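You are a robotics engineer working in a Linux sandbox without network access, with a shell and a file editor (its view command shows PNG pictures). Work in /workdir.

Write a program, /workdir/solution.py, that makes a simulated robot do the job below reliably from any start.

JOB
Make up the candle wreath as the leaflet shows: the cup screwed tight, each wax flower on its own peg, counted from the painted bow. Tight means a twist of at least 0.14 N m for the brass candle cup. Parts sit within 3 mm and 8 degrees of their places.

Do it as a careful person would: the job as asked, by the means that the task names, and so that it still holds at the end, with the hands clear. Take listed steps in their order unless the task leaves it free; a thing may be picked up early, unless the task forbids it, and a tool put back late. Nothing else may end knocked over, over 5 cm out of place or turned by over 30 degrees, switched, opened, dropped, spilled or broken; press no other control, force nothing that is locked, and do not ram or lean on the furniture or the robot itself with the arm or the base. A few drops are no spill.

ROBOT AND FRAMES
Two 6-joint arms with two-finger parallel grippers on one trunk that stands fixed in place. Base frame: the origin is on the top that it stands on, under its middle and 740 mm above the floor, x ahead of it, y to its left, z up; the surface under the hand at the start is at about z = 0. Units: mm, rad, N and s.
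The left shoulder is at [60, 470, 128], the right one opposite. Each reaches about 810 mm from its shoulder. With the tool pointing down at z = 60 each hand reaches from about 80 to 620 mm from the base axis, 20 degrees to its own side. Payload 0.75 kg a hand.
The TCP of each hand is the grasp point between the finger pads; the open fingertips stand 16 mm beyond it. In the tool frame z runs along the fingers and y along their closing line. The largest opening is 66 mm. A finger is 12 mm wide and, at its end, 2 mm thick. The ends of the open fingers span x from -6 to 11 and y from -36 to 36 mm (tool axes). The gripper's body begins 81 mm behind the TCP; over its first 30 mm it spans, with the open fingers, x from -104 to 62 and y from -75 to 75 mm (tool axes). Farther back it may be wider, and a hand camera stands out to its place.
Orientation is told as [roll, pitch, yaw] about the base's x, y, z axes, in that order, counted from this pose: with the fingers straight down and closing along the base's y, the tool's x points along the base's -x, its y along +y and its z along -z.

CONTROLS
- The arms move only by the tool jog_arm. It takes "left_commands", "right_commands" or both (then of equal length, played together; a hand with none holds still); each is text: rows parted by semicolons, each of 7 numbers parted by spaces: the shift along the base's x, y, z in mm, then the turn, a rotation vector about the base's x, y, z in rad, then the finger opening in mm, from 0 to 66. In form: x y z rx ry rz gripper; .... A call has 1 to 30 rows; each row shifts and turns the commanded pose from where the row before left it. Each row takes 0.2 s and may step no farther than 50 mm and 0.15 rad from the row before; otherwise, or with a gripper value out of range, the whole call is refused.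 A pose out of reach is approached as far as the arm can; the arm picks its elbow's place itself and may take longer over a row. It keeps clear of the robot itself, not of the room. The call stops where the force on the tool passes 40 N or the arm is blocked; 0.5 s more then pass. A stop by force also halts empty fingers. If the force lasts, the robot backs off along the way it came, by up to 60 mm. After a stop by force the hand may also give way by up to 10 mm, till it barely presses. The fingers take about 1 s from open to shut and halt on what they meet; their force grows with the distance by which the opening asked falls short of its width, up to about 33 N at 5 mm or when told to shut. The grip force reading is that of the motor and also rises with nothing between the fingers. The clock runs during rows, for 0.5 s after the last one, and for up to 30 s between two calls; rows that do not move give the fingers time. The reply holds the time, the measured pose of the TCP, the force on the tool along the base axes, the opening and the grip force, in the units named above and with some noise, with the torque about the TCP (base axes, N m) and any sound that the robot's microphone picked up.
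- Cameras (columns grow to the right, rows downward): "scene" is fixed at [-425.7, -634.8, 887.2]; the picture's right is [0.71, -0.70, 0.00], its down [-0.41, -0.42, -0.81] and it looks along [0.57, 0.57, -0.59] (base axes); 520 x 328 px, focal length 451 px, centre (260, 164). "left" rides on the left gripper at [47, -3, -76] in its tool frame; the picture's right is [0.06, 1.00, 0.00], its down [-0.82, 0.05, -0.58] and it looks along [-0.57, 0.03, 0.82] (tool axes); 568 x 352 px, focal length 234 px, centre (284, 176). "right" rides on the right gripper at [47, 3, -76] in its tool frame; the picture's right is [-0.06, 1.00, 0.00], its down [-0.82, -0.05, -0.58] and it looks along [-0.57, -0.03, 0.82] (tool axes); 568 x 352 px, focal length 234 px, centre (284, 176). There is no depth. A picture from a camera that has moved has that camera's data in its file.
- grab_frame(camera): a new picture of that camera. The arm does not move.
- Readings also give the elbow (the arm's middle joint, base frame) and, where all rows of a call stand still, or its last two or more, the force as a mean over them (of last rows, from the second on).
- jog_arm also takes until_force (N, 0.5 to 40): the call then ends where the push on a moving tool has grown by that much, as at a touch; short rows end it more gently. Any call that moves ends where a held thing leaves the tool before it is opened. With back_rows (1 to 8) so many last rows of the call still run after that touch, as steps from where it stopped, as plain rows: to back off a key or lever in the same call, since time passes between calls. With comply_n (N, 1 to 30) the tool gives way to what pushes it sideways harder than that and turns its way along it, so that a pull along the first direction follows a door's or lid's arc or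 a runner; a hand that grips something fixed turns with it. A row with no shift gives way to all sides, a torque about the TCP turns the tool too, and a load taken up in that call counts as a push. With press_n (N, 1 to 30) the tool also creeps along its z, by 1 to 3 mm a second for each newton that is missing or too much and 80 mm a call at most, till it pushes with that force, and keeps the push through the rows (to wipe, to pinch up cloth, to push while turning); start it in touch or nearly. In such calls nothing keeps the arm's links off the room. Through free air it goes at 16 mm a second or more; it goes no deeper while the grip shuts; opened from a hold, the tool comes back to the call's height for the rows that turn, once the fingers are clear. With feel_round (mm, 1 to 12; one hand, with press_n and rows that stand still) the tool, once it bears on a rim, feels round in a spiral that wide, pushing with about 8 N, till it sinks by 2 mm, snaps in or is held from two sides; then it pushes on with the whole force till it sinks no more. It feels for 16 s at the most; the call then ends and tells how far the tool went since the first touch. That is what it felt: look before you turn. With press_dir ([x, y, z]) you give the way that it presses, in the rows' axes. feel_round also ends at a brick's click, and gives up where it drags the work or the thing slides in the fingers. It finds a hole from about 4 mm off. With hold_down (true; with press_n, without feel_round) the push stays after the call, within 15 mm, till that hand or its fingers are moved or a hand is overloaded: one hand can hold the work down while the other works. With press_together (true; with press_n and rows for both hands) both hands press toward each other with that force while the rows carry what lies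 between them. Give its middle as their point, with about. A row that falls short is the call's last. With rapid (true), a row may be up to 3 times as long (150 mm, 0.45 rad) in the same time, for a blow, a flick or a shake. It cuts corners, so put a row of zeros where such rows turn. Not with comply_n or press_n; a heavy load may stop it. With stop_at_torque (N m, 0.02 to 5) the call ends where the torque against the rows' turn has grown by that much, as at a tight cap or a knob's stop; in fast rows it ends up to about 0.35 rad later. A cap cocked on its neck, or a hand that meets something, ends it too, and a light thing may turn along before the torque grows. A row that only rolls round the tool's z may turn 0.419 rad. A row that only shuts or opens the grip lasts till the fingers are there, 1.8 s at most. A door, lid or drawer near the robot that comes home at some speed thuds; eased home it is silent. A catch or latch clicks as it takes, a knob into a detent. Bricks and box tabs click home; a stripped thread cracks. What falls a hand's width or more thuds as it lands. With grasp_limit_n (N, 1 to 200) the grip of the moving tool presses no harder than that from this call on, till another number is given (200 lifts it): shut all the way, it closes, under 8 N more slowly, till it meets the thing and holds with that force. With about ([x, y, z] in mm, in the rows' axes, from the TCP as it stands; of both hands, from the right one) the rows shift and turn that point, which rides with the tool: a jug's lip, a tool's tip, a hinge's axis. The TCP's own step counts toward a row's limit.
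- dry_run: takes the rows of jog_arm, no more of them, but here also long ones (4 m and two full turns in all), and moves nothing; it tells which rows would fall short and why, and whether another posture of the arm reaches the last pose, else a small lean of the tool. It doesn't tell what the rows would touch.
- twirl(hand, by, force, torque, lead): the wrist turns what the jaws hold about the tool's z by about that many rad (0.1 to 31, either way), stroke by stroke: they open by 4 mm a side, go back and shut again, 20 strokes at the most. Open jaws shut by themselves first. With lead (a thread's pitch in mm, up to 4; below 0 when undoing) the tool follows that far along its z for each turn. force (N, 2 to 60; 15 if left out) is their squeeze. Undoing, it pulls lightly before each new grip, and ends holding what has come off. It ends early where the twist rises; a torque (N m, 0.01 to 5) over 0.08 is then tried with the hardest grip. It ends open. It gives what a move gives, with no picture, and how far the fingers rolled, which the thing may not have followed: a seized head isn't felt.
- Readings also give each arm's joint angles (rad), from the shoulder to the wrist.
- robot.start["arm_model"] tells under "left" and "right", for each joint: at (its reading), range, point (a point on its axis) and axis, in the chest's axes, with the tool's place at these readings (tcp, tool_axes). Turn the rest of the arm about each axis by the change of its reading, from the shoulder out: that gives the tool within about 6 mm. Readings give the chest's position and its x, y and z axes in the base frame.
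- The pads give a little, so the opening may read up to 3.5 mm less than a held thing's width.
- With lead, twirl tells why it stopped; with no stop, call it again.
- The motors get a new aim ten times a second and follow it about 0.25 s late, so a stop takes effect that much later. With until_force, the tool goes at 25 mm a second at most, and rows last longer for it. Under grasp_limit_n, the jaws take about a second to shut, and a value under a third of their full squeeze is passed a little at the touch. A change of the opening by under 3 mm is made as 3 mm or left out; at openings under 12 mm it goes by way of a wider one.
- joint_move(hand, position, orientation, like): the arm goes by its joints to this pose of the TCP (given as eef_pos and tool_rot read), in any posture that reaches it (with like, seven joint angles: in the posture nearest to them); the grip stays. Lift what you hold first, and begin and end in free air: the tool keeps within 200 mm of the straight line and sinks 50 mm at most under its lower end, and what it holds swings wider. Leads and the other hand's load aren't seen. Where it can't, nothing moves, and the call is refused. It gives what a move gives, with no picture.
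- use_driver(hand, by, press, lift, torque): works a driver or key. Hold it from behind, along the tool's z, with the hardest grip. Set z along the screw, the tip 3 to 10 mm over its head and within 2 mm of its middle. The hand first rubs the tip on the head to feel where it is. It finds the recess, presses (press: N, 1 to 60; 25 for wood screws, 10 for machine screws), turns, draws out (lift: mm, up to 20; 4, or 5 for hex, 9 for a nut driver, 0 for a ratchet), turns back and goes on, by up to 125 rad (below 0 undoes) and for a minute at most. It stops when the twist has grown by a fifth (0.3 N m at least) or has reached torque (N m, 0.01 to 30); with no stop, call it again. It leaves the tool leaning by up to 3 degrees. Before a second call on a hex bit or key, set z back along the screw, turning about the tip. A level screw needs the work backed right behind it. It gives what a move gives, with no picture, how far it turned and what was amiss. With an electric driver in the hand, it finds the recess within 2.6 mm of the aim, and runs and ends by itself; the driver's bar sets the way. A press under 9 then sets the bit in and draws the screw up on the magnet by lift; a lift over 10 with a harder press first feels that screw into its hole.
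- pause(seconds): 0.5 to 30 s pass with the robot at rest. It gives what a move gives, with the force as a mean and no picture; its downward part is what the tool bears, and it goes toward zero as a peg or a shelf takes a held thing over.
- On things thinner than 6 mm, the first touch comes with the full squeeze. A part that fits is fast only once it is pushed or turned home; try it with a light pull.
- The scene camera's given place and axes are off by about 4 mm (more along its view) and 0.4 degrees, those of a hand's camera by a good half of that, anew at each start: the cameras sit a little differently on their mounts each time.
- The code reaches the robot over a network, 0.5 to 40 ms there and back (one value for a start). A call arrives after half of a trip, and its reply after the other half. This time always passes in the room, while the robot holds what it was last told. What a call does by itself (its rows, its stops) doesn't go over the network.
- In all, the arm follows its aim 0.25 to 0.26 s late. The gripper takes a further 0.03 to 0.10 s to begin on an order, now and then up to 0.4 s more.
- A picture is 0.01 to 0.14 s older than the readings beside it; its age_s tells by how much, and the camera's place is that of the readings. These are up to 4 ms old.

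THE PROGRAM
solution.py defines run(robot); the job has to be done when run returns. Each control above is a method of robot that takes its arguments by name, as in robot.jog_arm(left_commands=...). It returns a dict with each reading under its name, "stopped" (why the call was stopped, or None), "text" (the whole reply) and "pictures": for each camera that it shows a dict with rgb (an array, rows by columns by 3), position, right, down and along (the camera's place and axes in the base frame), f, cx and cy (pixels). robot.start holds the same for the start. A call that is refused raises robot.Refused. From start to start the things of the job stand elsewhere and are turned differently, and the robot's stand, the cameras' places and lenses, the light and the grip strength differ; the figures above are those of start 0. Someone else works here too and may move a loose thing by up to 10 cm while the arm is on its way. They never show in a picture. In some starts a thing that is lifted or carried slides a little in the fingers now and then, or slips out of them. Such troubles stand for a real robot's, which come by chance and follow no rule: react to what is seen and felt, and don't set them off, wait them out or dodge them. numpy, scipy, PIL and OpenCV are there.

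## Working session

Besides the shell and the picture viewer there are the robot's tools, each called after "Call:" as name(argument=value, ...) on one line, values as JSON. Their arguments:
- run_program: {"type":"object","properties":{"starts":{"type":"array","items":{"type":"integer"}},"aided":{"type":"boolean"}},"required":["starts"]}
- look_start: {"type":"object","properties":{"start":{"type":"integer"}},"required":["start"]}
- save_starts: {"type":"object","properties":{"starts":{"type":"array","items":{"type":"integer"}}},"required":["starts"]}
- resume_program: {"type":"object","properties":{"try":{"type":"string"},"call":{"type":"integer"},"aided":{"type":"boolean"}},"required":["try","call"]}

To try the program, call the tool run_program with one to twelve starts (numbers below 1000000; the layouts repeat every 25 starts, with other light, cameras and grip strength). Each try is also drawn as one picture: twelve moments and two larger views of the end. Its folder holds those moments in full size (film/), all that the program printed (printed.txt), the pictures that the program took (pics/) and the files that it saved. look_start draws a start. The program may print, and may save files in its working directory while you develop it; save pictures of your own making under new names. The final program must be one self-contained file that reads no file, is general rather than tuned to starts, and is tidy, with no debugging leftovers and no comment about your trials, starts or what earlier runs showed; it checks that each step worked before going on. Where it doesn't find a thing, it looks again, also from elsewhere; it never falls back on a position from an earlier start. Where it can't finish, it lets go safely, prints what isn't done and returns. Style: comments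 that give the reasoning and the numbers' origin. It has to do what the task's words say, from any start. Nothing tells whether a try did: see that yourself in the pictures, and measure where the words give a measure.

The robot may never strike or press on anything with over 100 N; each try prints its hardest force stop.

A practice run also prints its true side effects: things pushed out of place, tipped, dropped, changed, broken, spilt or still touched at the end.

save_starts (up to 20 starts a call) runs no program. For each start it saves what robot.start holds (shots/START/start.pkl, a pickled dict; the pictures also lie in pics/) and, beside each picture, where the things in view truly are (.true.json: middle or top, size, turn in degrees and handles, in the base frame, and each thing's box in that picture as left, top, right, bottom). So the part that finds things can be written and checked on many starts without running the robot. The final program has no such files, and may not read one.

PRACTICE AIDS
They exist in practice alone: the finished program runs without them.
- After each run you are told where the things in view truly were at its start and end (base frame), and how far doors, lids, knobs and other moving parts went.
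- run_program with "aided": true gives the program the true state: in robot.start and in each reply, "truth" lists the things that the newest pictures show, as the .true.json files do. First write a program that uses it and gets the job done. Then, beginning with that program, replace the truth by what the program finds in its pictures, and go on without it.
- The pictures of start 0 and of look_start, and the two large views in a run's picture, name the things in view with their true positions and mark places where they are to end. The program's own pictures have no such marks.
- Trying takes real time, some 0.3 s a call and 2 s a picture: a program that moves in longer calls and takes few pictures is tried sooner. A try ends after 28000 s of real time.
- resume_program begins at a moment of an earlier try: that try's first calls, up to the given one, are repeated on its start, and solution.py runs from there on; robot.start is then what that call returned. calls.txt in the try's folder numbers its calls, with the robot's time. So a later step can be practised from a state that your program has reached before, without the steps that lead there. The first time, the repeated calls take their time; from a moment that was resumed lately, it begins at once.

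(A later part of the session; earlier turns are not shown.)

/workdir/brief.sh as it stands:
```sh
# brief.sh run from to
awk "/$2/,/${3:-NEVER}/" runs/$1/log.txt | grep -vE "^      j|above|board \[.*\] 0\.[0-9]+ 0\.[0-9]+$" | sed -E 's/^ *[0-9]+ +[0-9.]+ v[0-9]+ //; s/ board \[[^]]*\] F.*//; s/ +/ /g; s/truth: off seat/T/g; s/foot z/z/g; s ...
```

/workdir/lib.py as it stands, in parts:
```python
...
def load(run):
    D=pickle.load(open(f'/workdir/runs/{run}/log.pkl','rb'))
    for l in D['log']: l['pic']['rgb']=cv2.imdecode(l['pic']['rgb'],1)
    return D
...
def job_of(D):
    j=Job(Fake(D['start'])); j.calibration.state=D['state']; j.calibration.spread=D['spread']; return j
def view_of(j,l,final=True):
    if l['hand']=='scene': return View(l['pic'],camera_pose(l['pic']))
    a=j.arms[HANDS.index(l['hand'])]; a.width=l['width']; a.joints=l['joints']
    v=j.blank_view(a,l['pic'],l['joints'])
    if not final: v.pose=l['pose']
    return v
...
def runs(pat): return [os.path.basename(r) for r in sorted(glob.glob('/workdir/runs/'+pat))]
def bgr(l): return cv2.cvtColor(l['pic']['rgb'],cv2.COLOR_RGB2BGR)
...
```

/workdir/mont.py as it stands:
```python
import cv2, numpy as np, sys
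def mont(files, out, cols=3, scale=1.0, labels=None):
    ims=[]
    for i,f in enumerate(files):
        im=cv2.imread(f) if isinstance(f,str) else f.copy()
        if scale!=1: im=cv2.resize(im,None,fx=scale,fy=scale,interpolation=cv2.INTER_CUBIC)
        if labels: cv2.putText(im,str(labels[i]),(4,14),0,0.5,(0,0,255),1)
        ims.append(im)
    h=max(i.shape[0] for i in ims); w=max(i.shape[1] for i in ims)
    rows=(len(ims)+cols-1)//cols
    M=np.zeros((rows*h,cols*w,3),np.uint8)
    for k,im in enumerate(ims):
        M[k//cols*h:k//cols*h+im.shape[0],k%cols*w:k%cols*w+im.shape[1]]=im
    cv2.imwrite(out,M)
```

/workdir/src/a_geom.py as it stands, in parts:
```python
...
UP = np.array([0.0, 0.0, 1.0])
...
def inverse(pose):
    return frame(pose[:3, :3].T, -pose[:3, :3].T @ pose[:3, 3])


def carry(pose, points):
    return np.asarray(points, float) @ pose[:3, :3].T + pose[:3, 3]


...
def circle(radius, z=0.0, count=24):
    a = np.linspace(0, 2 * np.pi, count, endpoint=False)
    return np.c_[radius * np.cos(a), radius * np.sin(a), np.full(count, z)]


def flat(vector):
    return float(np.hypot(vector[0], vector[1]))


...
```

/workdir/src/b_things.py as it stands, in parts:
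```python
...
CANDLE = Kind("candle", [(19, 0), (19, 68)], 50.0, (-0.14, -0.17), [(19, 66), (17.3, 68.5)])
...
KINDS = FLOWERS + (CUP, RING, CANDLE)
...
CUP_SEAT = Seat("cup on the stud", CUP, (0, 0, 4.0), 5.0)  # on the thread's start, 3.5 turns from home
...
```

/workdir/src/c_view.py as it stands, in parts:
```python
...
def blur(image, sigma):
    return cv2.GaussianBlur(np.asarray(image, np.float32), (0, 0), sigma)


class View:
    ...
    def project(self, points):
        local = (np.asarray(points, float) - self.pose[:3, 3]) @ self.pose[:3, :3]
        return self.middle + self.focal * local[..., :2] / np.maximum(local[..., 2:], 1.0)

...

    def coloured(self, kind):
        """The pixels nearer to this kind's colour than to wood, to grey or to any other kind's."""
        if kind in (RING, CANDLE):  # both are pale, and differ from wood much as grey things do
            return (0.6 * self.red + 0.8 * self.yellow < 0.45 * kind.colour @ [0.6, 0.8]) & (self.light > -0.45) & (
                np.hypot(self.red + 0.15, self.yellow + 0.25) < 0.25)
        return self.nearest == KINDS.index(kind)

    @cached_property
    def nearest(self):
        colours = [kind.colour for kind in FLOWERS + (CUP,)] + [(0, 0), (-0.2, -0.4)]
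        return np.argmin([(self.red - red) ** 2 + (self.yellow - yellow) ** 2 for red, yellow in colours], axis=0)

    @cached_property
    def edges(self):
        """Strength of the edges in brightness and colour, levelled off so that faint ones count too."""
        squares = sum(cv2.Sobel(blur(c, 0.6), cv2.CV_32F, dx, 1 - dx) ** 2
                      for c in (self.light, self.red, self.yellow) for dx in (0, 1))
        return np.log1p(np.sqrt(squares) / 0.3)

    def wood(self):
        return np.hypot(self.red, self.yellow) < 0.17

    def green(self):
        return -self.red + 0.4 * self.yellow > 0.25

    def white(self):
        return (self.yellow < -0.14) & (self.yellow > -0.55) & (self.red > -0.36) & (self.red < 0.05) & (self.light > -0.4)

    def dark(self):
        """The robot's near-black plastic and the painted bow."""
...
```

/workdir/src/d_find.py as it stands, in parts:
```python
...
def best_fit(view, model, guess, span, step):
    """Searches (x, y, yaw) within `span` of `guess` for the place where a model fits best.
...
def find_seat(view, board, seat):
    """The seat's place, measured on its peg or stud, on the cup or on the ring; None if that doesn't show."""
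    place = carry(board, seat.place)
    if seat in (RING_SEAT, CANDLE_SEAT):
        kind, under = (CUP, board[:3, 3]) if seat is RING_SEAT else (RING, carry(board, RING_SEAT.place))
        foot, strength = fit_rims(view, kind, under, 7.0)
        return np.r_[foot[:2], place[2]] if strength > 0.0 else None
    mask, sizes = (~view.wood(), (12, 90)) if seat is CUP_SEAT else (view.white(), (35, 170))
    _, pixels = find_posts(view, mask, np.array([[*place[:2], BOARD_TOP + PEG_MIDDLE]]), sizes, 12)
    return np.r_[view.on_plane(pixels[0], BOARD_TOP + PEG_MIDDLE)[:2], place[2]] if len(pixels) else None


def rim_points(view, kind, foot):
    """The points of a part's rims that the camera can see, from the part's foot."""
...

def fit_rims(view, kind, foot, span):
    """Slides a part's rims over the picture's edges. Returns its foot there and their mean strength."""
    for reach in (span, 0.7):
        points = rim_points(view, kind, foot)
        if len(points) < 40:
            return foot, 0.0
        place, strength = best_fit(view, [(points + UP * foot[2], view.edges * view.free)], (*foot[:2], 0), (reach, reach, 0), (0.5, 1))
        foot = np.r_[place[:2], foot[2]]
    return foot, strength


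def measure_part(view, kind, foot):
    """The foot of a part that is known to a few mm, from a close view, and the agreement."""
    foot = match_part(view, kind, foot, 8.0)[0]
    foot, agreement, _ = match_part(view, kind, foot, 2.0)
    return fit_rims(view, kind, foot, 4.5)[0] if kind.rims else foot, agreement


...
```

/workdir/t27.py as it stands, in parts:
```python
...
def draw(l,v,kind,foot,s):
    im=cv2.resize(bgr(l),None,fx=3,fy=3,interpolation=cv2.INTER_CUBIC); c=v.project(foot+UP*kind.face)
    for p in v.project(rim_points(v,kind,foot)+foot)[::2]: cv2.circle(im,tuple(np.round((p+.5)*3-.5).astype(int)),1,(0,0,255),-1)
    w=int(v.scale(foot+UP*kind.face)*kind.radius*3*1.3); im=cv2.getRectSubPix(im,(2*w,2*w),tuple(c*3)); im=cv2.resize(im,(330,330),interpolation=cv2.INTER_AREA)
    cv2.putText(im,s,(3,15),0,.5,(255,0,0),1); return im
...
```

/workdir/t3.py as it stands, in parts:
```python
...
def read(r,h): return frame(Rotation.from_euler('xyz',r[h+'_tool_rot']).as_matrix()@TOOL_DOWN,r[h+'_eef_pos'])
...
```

```bash
cd /workdir && for s in 2 3 5 6; do echo "== $s"; sh brief.sh 023_start$s "PLAN" | sed -E 's/ truth cup[^|]*\| //g; s/straddle[^|]*\| //g; s/tighten [-0-9.]+ ([0-9.]+) [^|]*\| /t\1 /g; s/ # [^|]*\| //g; s/stroke ([0-9.]+) (True|False) [^|]*\|/s\1\2/g; s/regrip \[([^]]*) 0.\] ([0-9.]+) \|/r\1 \2/g; s/hover \[([^]]*)\] \[[^]]*\] \|  T [^|]*\| //g' | cut -c1-760 | grep -v '^$'; done
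```

```text
== 2
PLAN cup on the stud left 0.0 0.7 direct
beside [0.2 -0.3 0.] 0.9 dz 0.8 | held [-0.3 0.0 23.8] 0.9 45.1 |  T [-104. -226.] z 0.0 (est 0.0) tilt 0 | seat [-0.9 0.9 0.] | down [0.3 0.0 0.1] |  T [0. 0.] z 24.0 (est 24.2) tilt 0 | s5.2False r0. 0.1 0.8 s10.3False r0. 0. 0.8 s15.5False r-0.1 -0.0 0.8 s20.7False r-0.5 0.4 0.8 s24.9True r0.4 -0.1 0.9 t0.0 t0.2 t0.2 t0.2 t0.2 t0.1 t0.2 t0.1 t0.3 t0.3 placed [-0.3 -0.0 0.] 0.5 | review [299.3 247.7 -92.6] 0.7 1.0 | 
PLAN drip ring on the cup left 0.0 0.0 direct
beside [-0.1 -0.1 0.] 0.9 dz -0.5 | held [-0.8 0.7 19.9] 0.9 56.2 |  T [82. 342.] z 0.0 (est 0.0) tilt 0 | seat [-0.8 1.3 0.] | down [0.3 -0.3 -1.0] |  T [-1. 0.] z 46.0 (est 45.5) tilt 0 | placed [-0.9 0.2 0.] 0.9 | 
PLAN candle in the cup right -0.1 3.7 relay
SETBACK the candle isn't where it was | review [299.4 248.1 -93.3] 0.7 1.0 | 
PLAN candle in the cup left -0.1 0.9 direct
beside [-0.4 0.5 0.] 0.9 dz 1.2 | held [-4.8 -7.0 48.2] 0.7 36.5 |  T [-63. -326.] z 0.0 (est 0.0) tilt 0 | seat [-1.4 1.5 0.] | down [0.1 0.4 23.4] |  T [7. 5.] z 58.0 (est 58.4) tilt 1 | down [0.5 -0.4 23.1] |  T [7. 3.] z 58.0 (est 58.1) tilt 0 | down [-0.2 0.5 23.2] |  T [8. 5.] z 58.0 (est 58.2) tilt 1 | down [0.4 -0.1 23.3] |  T [5. 4.] z 58.0 (est 58.4) tilt 0 | down [0.1 0.2 23.3] |  T [8. 6.] z 58.0 (est 58.4) tilt 1 | down [0.4 -0.1 23.3] |  T [6. 2.] z 58.0 (est 58.3) tilt 0 | down [-0.1 0.5 23.2] |  T [6. 6.] z 58.0 (est 58.2) tilt 1 | down [0. 0.1 23.0] |  T [7. 3.] z 58.0 (est 58.1) tilt 0 | SETBACK the candle didn't go down onto its seat | down [0.5 -0.3 0.2] |  T [-163. -178.] z 0.0 (est 0.2) tilt 1 | review [299.9 247.7 -93.3] 0.7 0.
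== 3
PLAN cup on the stud left 0.0 0.7 direct
beside [0. -0.3 0.] 0.8 dz 0.8 | held [-0.0 0.0 24.7] 0.8 44.8 |  T [-282. -109.] z 0.0 (est 0.0) tilt 0 | seat [-3.0 -0.0 0.] | down [0.1 -0.1 -0.3] |  T [0. 0.] z 24.0 (est 23.7) tilt 0 | s5.1False r-0.0 0.0 0.8 s10.3False r-0.3 0.3 0.8 s15.5False r0.1 0.1 0.8 s20.7False r0.1 -0.0 0.8 s25.2True r-0.7 -0.6 0.8 t0.1 t0.0 t0.0 t0.0 tighten -0.8 -0.0 41.8 | t0.1 t0.0 t0.0 t0.1 t0.1 t0.2 t0.2 placed [1.0 -1.3 0.] 0.5 | review [410.0 180.0 -171.4] 0.7 1.0 | 
PLAN drip ring on the cup left 0.0 0.0 direct
beside [-0.1 -0.1 0.] 0.9 dz -0.2 | held [-0.3 0.0 19.2] 0.9 56.0 |  T [160. 233.] z 0.0 (est 0.0) tilt 0 | seat [-0.8 1. 0.] | down [-0.1 0.6 0.7] |  T [0. 0.] z 46.0 (est 47.3) tilt 2 | placed [0.3 0.5 0.] 0.9 | 
PLAN candle in the cup right 0.0 3.0 relay
beside [0.5 0.8 0.] 0.9 dz 1.3 | held [0.6 -0.3 50.3] 0.9 36.4 |  T [-163. -412.] z 0.0 (est 0.0) tilt 0 | down [0.9 0.5 0.5] |  T [-318. -176.] z 0.0 (est 0.6) tilt 1 | 
PLAN candle in the cup left 0.0 0.0 direct
beside [1.1 -0.7 0.] 0.6 dz 1.9 | held [0.1 6.7 50.1] 0.4 36.8 |  T [-318. -176.] z 0.0 (est 0.0) tilt 0 | seat [0.2 0.6 0.] | down [0.8 -0.6 23.0] |  T [-5. -5.] z 58.0 (est 58.1) tilt 1 | down [0.9 -0.6 22.6] |  T [-4. -4.] z 58.0 (est 57.6) tilt 0 | down [0.8 -0.4 22.7] |  T [-3. -4.] z 58.0 (est 57.8) tilt 0 | down [1.2 0.4 22.8] |  T [-6. -3.] z 58.0 (est 57.8) tilt 1 | down [0.5 -0.7 22.8] |  T [-4. -3.] z 58.0 (est 57.8) tilt 1 | down [0.0 0.2 22.9] |  T [-6. -5.] z 58.0 (est 57.9) tilt 1 | down [-0.0 0.1 22.8] |  T [-6. -2.] z 58.0 (est 57.9) tilt 2 | down [0.3 -0.6 22.8] |  T [-4. -6.] z 58.0 (est 57.8) tilt 1 | SETBACK the candle didn't go down onto its seat | down [0.3 -0.7 0.0] |  T [-291. -104.] z 0.0 (est 0.1) tilt 0 | review [409.3 180
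== 5
PLAN cup on the stud right 0.0 3.7 relay
beside [2.8 -0.8 0.] 0.9 dz 5.1 | held [1.2 0.1 23.6] 0.9 44.5 |  T [122. -368.] z 0.0 (est 0.0) tilt 0 | down [0.3 1.2 -4.8] |  T [-213. -36.] z -1.0 (est -4.8) tilt 2 | 
PLAN cup on the stud left 0.0 0.7 direct
beside [0. -1.1 0.] 0.9 dz 2.4 | held [2.3 0.1 24.4] 0.8 45.1 |  T [-214. -36.] z 0.0 (est 0.0) tilt 0 | seat [0.2 0.3 0.] | down [-0.3 0.0 -0.5] |  T [0. 0.] z 24.0 (est 23.5) tilt 0 | s5.1False r0.5 1.8 0.8 s10.3False r-0.1 0.1 0.8 s15.5False r0. 0.6 0.8 s20.7False r0. 0.1 0.8 s24.9True r0.7 -0.2 0.8 t0.1 t0.1 t0.2 t0.2 t0.2 t0.2 t0.2 placed [0.3 0.9 0.] 0.7 | review [338.1 37.7 175.6] 0.8 0.9 | 
PLAN drip ring on the cup left 0.0 0.2 direct
beside [-0.3 -0.1 0.] 0.9 dz -0.5 | held [-0.8 0.5 20.4] 0.9 56.3 |  T [-32. 310.] z 0.0 (est 0.0) tilt 0 | seat [0.8 1.5 0.] | down [-0.2 -0.4 -0.0] |  T [0. 0.] z 46.0 (est 46.5) tilt 1 | placed [0.2 0.3 0.] 0.9 | 
PLAN candle in the cup left -0.4 21.7 direct
SETBACK no hand can take the candle to its seat | review [338.9 38.2 175.6] 0.7 1.0 | 
PLAN candle in the cup right 0.3 1.4 direct
beside [5.1 1.6 0.] 0.8 dz 4.3 | held [18.0 2. 45.6] 0.8 36.8 |  T [110. -203.] z 0.0 (est 0.0) tilt 0 | seat [-0.6 1.5 0.] | down [-1.2 1.1 -2.8] |  T [0. 1.] z 34.0 (est 32.2) tilt 1 | placed [1.1 1.3 0.] 0.6 | review [337.2 39.7 176.3] 0.7 0.9 | 
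== 6
PLAN cup on the stud right 0.0 0.7 direct
SETBACK the cup isn't where it was | review [272.9 -30.5 -13.4] 0.7 1.0 | 
PLAN cup on the stud right 0.0 0.7 direct
SETBACK the cup isn't where it was | review [273.9 -30.5 -13.4] 0.7 1.0 | 
PLAN cup on the stud right 0.0 0.7 direct
beside [0.4 0.3 0.] 0.9 dz 1.1 | held [1.5 0.2 24.9] 0.9 45.1 |  T [-98. -261.] z 0.0 (est 0.0) tilt 0 | SETBACK the board isn't where it was | down [1.6 0.8 -1.2] |  T [156. -267.] z 0.0 (est -1.2) tilt 0 | review [271.9 -29.5 -12.0] 0.7 0.9 | review [272.9 -30.5 -13.4] 0.7 0.9 | 
PLAN drip ring on the cup left 0.0 0.4 direct
beside [-0.2 -0.1 0.] 0.9 dz -0.1 | held [-0.9 -0.0 19.3] 0.9 56.2 |  T [67. 240.] z 0.0 (est 0.0) tilt 0 | seat [-4.4 9.2 0.] | seat [12.9 -20. 0.] | seat [-12.8 15.9 0.] | down [-0.0 -0.3 -26.0] |  T [-4. 5.] z 20.0 (est 20.4) tilt 1 | placed [-0.1 -8.6 0.] 0.4 | 
PLAN candle in the cup right 0.0 0.0 direct
beside [0.6 0.7 0.] 0.9 dz 1.5 | held [-0.4 0.3 49.1] 0.9 36.6 |  T [58. -226.] z 0.0 (est 0.0) tilt 0 | seat [-0.8 0.6 0.] | down [-0.7 0.3 -5.8] |  T [-5. 6.] z 29.0 (est 29.2) tilt 0 | placed [-3.5 -4.9 0.] 0.5 | review [272.7 -29.7 22.8] 0.5 0.8 | review [273.7 -30.7 -13.4] 0.7 0.7 | review [274.7 -29.7 -12.7] 0.7 0.7 | review [273.7 -30.7 -12.7] 0.7 0.7 | review [273.7 -30.7 -12.7] 0.7 0.7 | 
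```

```bash
cd /workdir && for s in 2 3 5; do grep -A1 -E " (stroke|tighten) " runs/023_start$s/log.txt | grep -v '^--' | paste - - | sed -E 's/^ *[0-9]+ +[0-9.]+ v[0-9]+ //; s/\[[^]]*\] \[/[/; s/\s+truth cup \[[^]]*\] yaw/ cup/; s/tilt.*yaw/b/; s/tilt.*//; s/tighten //' | tr '\n' ';'; echo; echo; done; grep -E "SETBACK|review|map" runs/023_start6/log.txt | head -6 | cut -c1-100;  grep -E "review" runs/023_start2/log.txt | tail -2; grep -E "above|board" runs/023_start6/log.txt | head -7 | cut -c1-100
```

```text
stroke 5.20 False [0.06 0.07] cup -146.0 b -2.0 ;stroke 10.39 False [0.08 0.06] cup -84.0 b -2.0 ;stroke 15.58 False [0.01 0.04] cup -21.0 b -2.0 ;stroke 20.76 False [0.09 0.07] cup 43.0 b -2.0 ;stroke 24.98 True [0.07 0.08] cup 161.0 b -2.0 ;-0.99 0.08 44.32 cup 161.0 b -2.0 ;-0.98 0.20 44.32 cup 160.0 b -2.0 ;-0.95 0.20 44.33 cup 159.0 b -2.0 ;-0.92 0.20 44.33 cup 158.0 b -2.0 ;-0.90 0.24 44.13 cup 157.0 b -2.0 ;-0.87 0.19 44.13 cup 155.0 b -2.0 ;-0.85 0.23 44.04 cup 154.0 b -2.0 ;-0.83 0.19 44.04 cup 153.0 b -2.0 ;-0.82 0.32 43.93 cup 152.0 b -2.0 ;-0.80 0.33 43.85 cup 152.0 b -2.0 ;

stroke 5.19 False [0.07 0.09] cup -86.0 b -82.0 ;stroke 10.35 False [0.04 0.09] cup -19.0 b -82.0 ;stroke 15.53 False [0.08 0.05] cup 47.0 b -82.0 ;stroke 20.70 False [0.08 0.07] cup 113.0 b -82.0 ;stroke 25.20 True [0.07 0.09] cup -138.0 b -82.0 ;-0.97 0.11 44.14 cup -139.0 b -82.0 ;-0.95 0.08 44.04 cup -139.0 b -82.0 ;-0.93 0.08 43.64 cup -139.0 b -82.0 ;-0.89 0.06 42.35 cup -139.0 b -82.0 ;-0.86 -0.03 41.84 cup -139.0 b -82.0 ;-0.84 0.10 41.84 cup -139.0 b -82.0 ;-0.82 0.05 41.64 cup -139.0 b -82.0 ;-0.80 0.04 41.35 cup -139.0 b -82.0 ;-0.78 0.17 41.25 cup -139.0 b -82.0 ;-0.76 0.18 40.95 cup -140.0 b -82.0 ;-0.74 0.23 40.85 cup -141.0 b -82.0 ;-0.71 0.23 40.85 cup -142.0 b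 -82.0 ;

stroke 5.19 False [0.08 0.04] cup -110.0 b -92.0 ;stroke 10.36 False [0.03 0.08] cup -46.0 b -92.0 ;stroke 15.53 False [0.06 0.03] cup 17.0 b -92.0 ;stroke 20.71 False [0.07 0.04] cup 80.0 b -92.0 ;stroke 24.97 True [ 0.04 -0.  ] cup -163.0 b -92.0 ;-0.97 0.11 44.64 cup -164.0 b -92.0 ;-0.95 0.17 44.64 cup -165.0 b -92.0 ;-0.92 0.22 44.62 cup -166.0 b -92.0 ;-0.90 0.26 44.63 cup -167.0 b -92.0 ;-0.88 0.22 44.62 cup -169.0 b -92.0 ;-0.86 0.27 44.63 cup -170.0 b -92.0 ;-0.83 0.26 44.64 cup -171.0 b -92.0 ;

  42   79.5 v17 map [('rose', array([ 39., 137.]), 1.2), ('succulent', array([140., 285.]), 1.2), ('
  46   84.1 v19 SETBACK the cup isn't where it was
  48   86.3 v20 review [272.96 -30.57 -13.49] 0.78 1.00
  50   89.0 v21 SETBACK the cup isn't where it was
  52   91.0 v22 review [273.96 -30.57 -13.49] 0.79 1.00
  83  126.4 v28 SETBACK the board isn't where it was
 478  652.8 v102 review [298.99 247.71 -93.36] 0.76 0.83
 480  654.3 v103 review [298.99 247.71 -93.36] 0.75 0.83
  44   82.9 v18 above 0.00 [-0.64  1.37  0.  ] 1.20
  46   84.1 v19 above 0.00 [ 23.42 -25.88   0.  ] 1.20
  50   89.0 v21 above 0.00 [0. 0. 0.] -0.22
  54   93.7 v23 above 0.00 [ 0.05 -2.88  0.  ] 1.20
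  56   94.9 v24 above 0.00 [-1.01  0.06  0.  ] 1.20
          truth: off seat [ -98. -261.] foot z 0.0 (est 0.0) tilt 0 board [277. -28. -11.] F [1.2, 1
  83  126.4 v28 board [ 0. -1.  0.] 0.76 0.24
```

```bash
cd /workdir && awk '/stroke 25.20/,/placed/' runs/023_start3/log.txt | grep "^      j" | tail -19 | head -17 | cut -c7-150; python3 -c "
from lib import *
D=load('023_start6'); L=D['log']; D3=load('023_start3')['log']
I=[bgr(L[i]) for i in (18,19,21,28)]+[bgr(l) for l in D3 if 'xtighten' in l['tag']][3:12:8]
mont(I,'v/a.png',2,1)"
```

```text
j 3 3 asked [-0.5 -0.1  0. ] got [-0.9  0.8 -4.6] z 49.3 dq [  0   3  12   0 -15   0] F [2 0 2] w 65.8
j 1 3 asked [ 0.3 -0.8  0. ] got [ 0.1 -0.2 -1.8] z 47.5 dq [ 0  5 -1 -1 -1  0] F [0 0 3] w 65.8
j 1 3 asked [ 0.2 -0.6  0. ] got [-0.2 -0.1 -3.1] z 44.3 dq [-1  7  0  1 -2 -1] F [-2  2  3] w 65.8
j 1 - asked [0. 0. 0.] got [-0.3 -1.4 -0.1] z 44.2 dq [ 0  0  0 -7 -4 -1] F [-3  2  3] w 45.5
j 6 6 asked [0. 0. 0.] got [-0.  -0.  -0.1] z 44.1 dq [0 0 0 0 0 0] F [-2  3 10] w 45.5
j 4 6 asked [0. 0. 0.] got [-0. -0.  0.] z 44.1 dq [ 0 -2  4  0 -5  1] F [ 1 -1  8] w 45.5
j 4 6 asked [0. 0. 0.] got [-0.   0.1 -0.1] z 44.0 dq [ 1  0  0 -3  0 23] F [-3  3 10] w 45.1
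j 4 6 asked [0. 0. 0.] got [-0.3  0.1 -0.4] z 43.6 dq [-1  1  0  2  2 24] F [-6  5  7] w 45.1
j 4 6 asked [0. 0. 0.] got [-0.   0.4 -1.3] z 42.3 dq [-1  0  5  4 -6 31] F [-6  5  4] w 44.8
j 4 6 asked [0. 0. 0.] got [-0.   0.  -0.5] z 41.8 dq [ 1  1  1 -2 -2 35] F [-3  3 11] w 44.8
j 4 6 asked [0. 0. 0.] got [ 0.2  0.1 -0. ] z 41.8 dq [ 0  0 -1  0  1 16] F [-6  5  9] w 44.8
j 4 6 asked [0. 0. 0.] got [ 0.3  0.  -0.2] z 41.6 dq [ 1  1 -1 -1  0 26] F [-4  2  9] w 44.8
j 4 6 asked [0. 0. 0.] got [ 0.2 -0.  -0.3] z 41.4 dq [-1  0  2  3 -4 18] F [-2  2 10] w 44.8
j 4 6 asked [0. 0. 0.] got [ 0.2  0.  -0.1] z 41.2 dq [ 1  1 -1 -3  0 19] F [-6  5  8] w 44.8
j 4 6 asked [0. 0. 0.] got [ 0.1  0.  -0.3] z 40.9 dq [ 0  1  0  0  0 17] F [-3  2  9] w 44.8
j 4 6 asked [0. 0. 0.] got [-0.   0.1 -0.1] z 40.9 dq [-1 -1  1  2 -2 24] F [-3  3  9] w 44.8
j 4 6 asked [0. 0. 0.] got [ 0.1  0.  -0. ] z 40.9 dq [ 0  1 -1  0  1 26] F [-4  2  9] w 44.8
```

View /workdir/v/a.png

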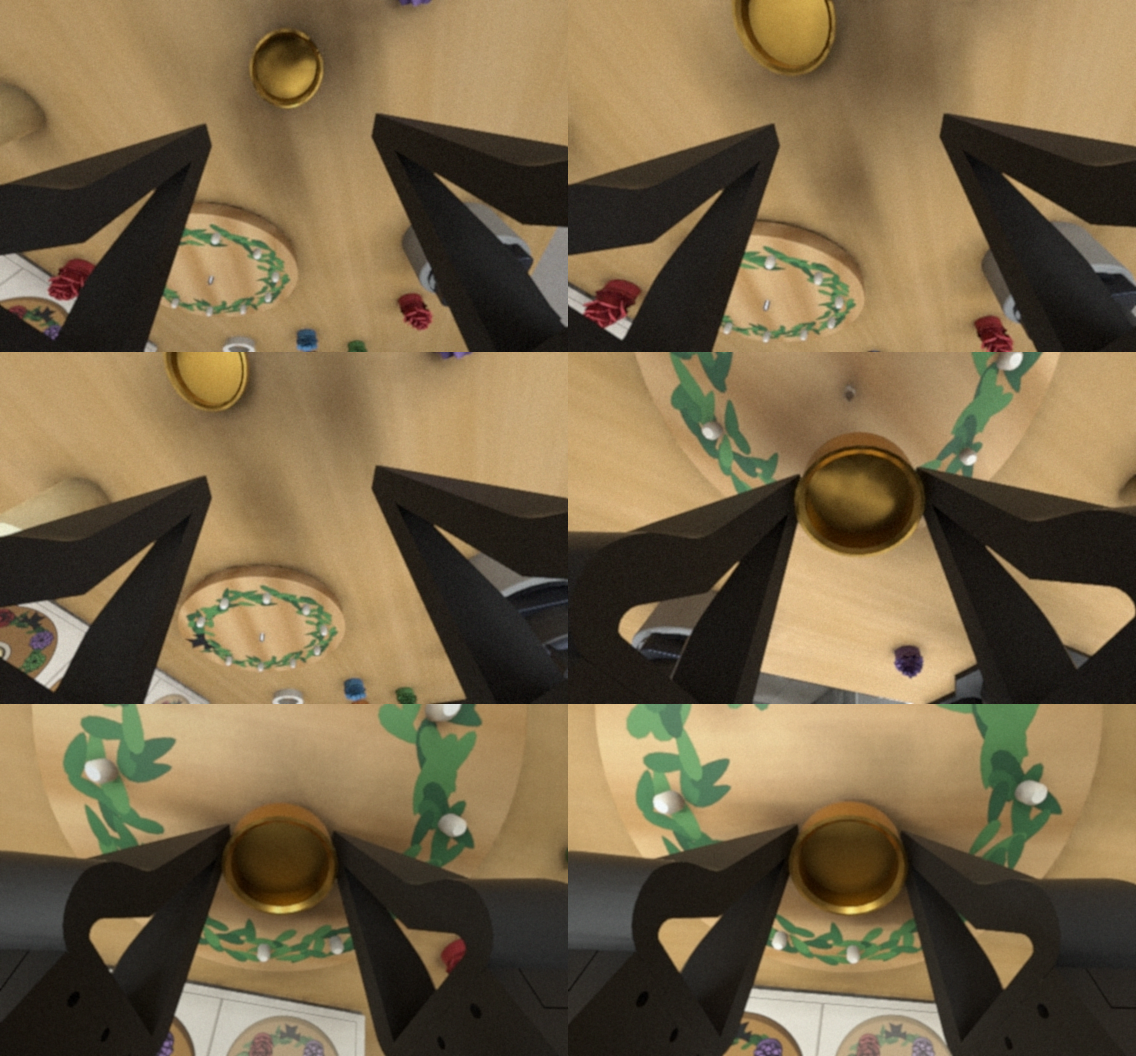

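```bash
cd /workdir && python3 - <<'EOF'
p='src/c_view.py'; s=open(p).read()
a=s.index('    @cached_property\n    def edges'); b=s.index('    def wood(')
s=s[:a]+'''    @cached_property
    def edges(self):
        """How much more brightness and colour change along each of four directions (k * 45 degrees)
        than across it. It is levelled off, so that faint edges count too."""
        slopes = [[cv2.Sobel(blur(c, 0.6), cv2.CV_32F, dx, 1 - dx) for dx in (1, 0)] for c in (self.light, self.red, self.yellow)]
        along = [np.log1p(np.sqrt(sum((x * np.cos(a) + y * np.sin(a)) ** 2 for x, y in slopes)) / 0.3)
                 for a in np.arange(4) * np.pi / 4]
        return [np.float32(along[k] - along[k - 2] / 2) for k in range(4)]

    def grey_spots(self):
        """Small patches that are less brown than what is round them."""
        brown = 0.6 * self.red + 0.8 * self.yellow
        return blur(brown, 12) - brown > 0.12

'''+s[b:]
open(p,'w').write(s)
p='src/d_find.py'; s=open(p).read()
s=s.replace("(~view.wood(), (12, 90))","(view.grey_spots(), (12, 90))")
a=s.index('def fit_rims('); b=s.index('def measure_part')
s=s[:a]+'''def fit_rims(view, kind, foot, span):
    """Slides a part's rims over the picture's edges. Returns its foot there and their mean strength."""
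    for reach in (span, 0.5):
        points = rim_points(view, kind, foot)
        if len(points) < 40:
            return foot, 0.0
        x, y = (view.project(foot + points + np.cross(UP, points) / 100) - view.project(foot + points)).T
        normals = np.round(np.arctan2(x, -y) / (np.pi / 4)) % 4
        model = [(points[normals == k] + UP * foot[2], view.edges[k] * view.free * np.mean(normals == k))
                 for k in range(4) if np.any(normals == k)]
        place, strength = best_fit(view, model, (*foot[:2], 0), (reach, reach, 0), (0.5, 1))
        foot = np.r_[place[:2], foot[2]]
    return foot, strength


'''+s[b:]
open(p,'w').write(s)
EOF
cat > t28.py <<'EOF'
from lib import *
from t27 import draw
I=[]; S=[]
for run in ['022_start1']+runs('023*'):
    D=load(run); L=D['log']; j=job_of(D)
    for i,l in enumerate(L):
        if 'held' in l['tag'].split() and L[i+1].get('load') and L[i+1]['load']['kind'] in('cup','drip ring','candle'):
            kind=[k for k in KINDS if k.name==L[i+1]['load']['kind']][0]
            foot=min([np.array(q[1]) for q in l['loose'] if q[0]==kind.name],key=lambda f:flat(f-l['tool'][:3,3]))
            out=[]
            for k in (i-2,i-1,i):
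                v=view_of(j,L[k],False); foot,s=fit_rims(v,kind,foot,7)
                fake=max(fit_rims(v,kind,foot+d,7)[1] for d in circle(14,0,4))
                out.append(f'{foot[:2]} {s:.2f}/{fake:.2f}')
                if kind is CANDLE and k==i: I.append(draw(L[k],v,kind,foot,f'{run} {k}'))
            print(run[4:],kind.name[:4],*out,carry(inverse(l['tool']),foot+UP*kind.face))
        if 'board' in l['tag'].split() and l['load'] and l['load']['kind']=='cup':
            v=view_of(j,l,False); f=find_seat(v,l['board'],CUP_SEAT); print('   stud',None if f is None else f-l['board'][:3,3])
            c=v.project(l['board'][:3,3]+UP*4); im=bgr(l).copy(); im2=im.copy(); im2[v.grey_spots()]=(0,0,255)
            S.append(np.hstack([cv2.resize(cv2.getRectSubPix(m,(30,60),tuple(c)),(165,330)) for m in (im,im2)]))
mont(I[:6]+S,'v/a.png',6,.7)
EOF
python3 t28.py
```

```text
start1 cup [ 349.25 -133.64] 1.48/0.84 [ 349.31 -133.39] 1.33/0.72 [ 349.88 -133.51] 1.37/0.67 [ 1.92 -0.3  -3.53]
   stud [0.2  0.42 4.  ]
start1 drip [428.8  433.21] 1.58/0.60 [428.49 432.71] 1.49/0.52 [428.55 432.59] 1.48/0.56 [-0.03 -0.24  7.32]
start1 cand [ 172.27 -126.98] 0.91/0.29 [ 172.33 -126.11] 0.84/0.33 [ 173.96 -126.29] 0.87/0.32 [  1.36  -0.06 -17.05]
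start1 cand [ 302.74 -142.96] 0.93/0.26 [ 303.11 -142.4 ] 0.84/0.27 [ 303.11 -142.46] 0.79/0.29 [  1.3   -0.56 -17.75]
start1 cand [ 304.18 -143.52] 0.93/0.27 [ 304.87 -142.84] 0.80/0.27 [ 304.62 -142.9 ] 0.81/0.28 [  2.96  -0.82 -17.35]
start1 cand [ 303.54 -145.15] 0.94/0.26 [ 304.23 -144.34] 0.90/0.30 [ 303.98 -144.09] 0.85/0.28 [  1.59  -0.67 -17.25]
start2 cup [192.15  23.13] 1.39/0.90 [192.46  22.81] 1.29/0.73 [191.52  22.56] 1.39/0.82 [-0.89 -0.04 -2.17]
   stud [-1.01  0.92  4.  ]
start2 drip [385.31 589.23] 1.44/0.53 [385.12 589.11] 1.16/0.47 [385.12 589.61] 1.18/0.50 [-0.09  0.01  7.98]
start2 cand [230.68 -78.04] 0.87/0.25 [230.3  -77.54] 0.75/0.27 [230.8  -76.92] 0.84/0.29 [  1.76   0.84 -19.49]
start3 cup [126.94  69.59] 1.12/0.91 [127.    69.22] 1.20/0.81 [126.88  69.22] 1.23/0.81 [-0.95 -0.09 -1.29]
   stud [-3.08  0.05  4.  ]
start3 drip [567.71 414.78] 1.47/0.63 [567.59 414.59] 1.41/0.53 [567.46 414.96] 1.40/0.54 [-0.39  0.03  7.23]
start3 cand [ 251.03 -239.62] 0.81/0.26 [ 251.53 -238.81] 0.68/0.22 [ 251.16 -238.43] 0.68/0.22 [ -1.13   0.09 -17.65]
start3 cand [91.44  3.05] 0.78/0.32 [92.51  2.3 ] 0.66/0.30 [92.82  2.55] 0.62/0.32 [ -1.85  -0.55 -17.74]
start5 cup [ 462.09 -330.96] 1.20/0.89 [ 464.71 -331.33] 1.04/0.68 [ 464.28 -330.33] 1.09/0.71 [-2.26 -0.14 -2.35]
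start5 cup [123.38   1.57] 1.26/0.88 [123.5    0.45] 1.33/0.83 [123.75   0.39] 1.37/0.78 [-0.22  0.08 -1.52]
   stud [0.19 0.73 4.  ]
start5 drip [307.7  349.16] 1.53/0.58 [307.39 348.97] 1.31/0.51 [307.7  349.41] 1.29/0.54 [-0.88  0.33  8.45]
start5 cand [ 452.74 -163.02] 0.60/0.29 [ 458.36 -157.39] 0.40/0.43 [ 458.3  -157.83] 0.49/0.52 [-13.74   0.74 -15.42]
start6 cup [ 173.84 -290.84] 1.30/0.80 [ 174.27 -290.59] 1.11/0.57 [ 173.65 -290.22] 1.16/0.55 [-0.19  0.44 -1.04]
   stud None
start6 drip [343.6  208.74] 1.58/0.57 [343.35 208.49] 1.37/0.52 [342.85 208.37] 1.31/0.55 [-0.95 -0.16  7.37]
start6 cand [ 330.35 -258.22] 0.80/0.30 [ 330.92 -257.47] 0.67/0.28 [ 330.6  -256.72] 0.67/0.29 [ -2.3    0.41 -18.88]
```

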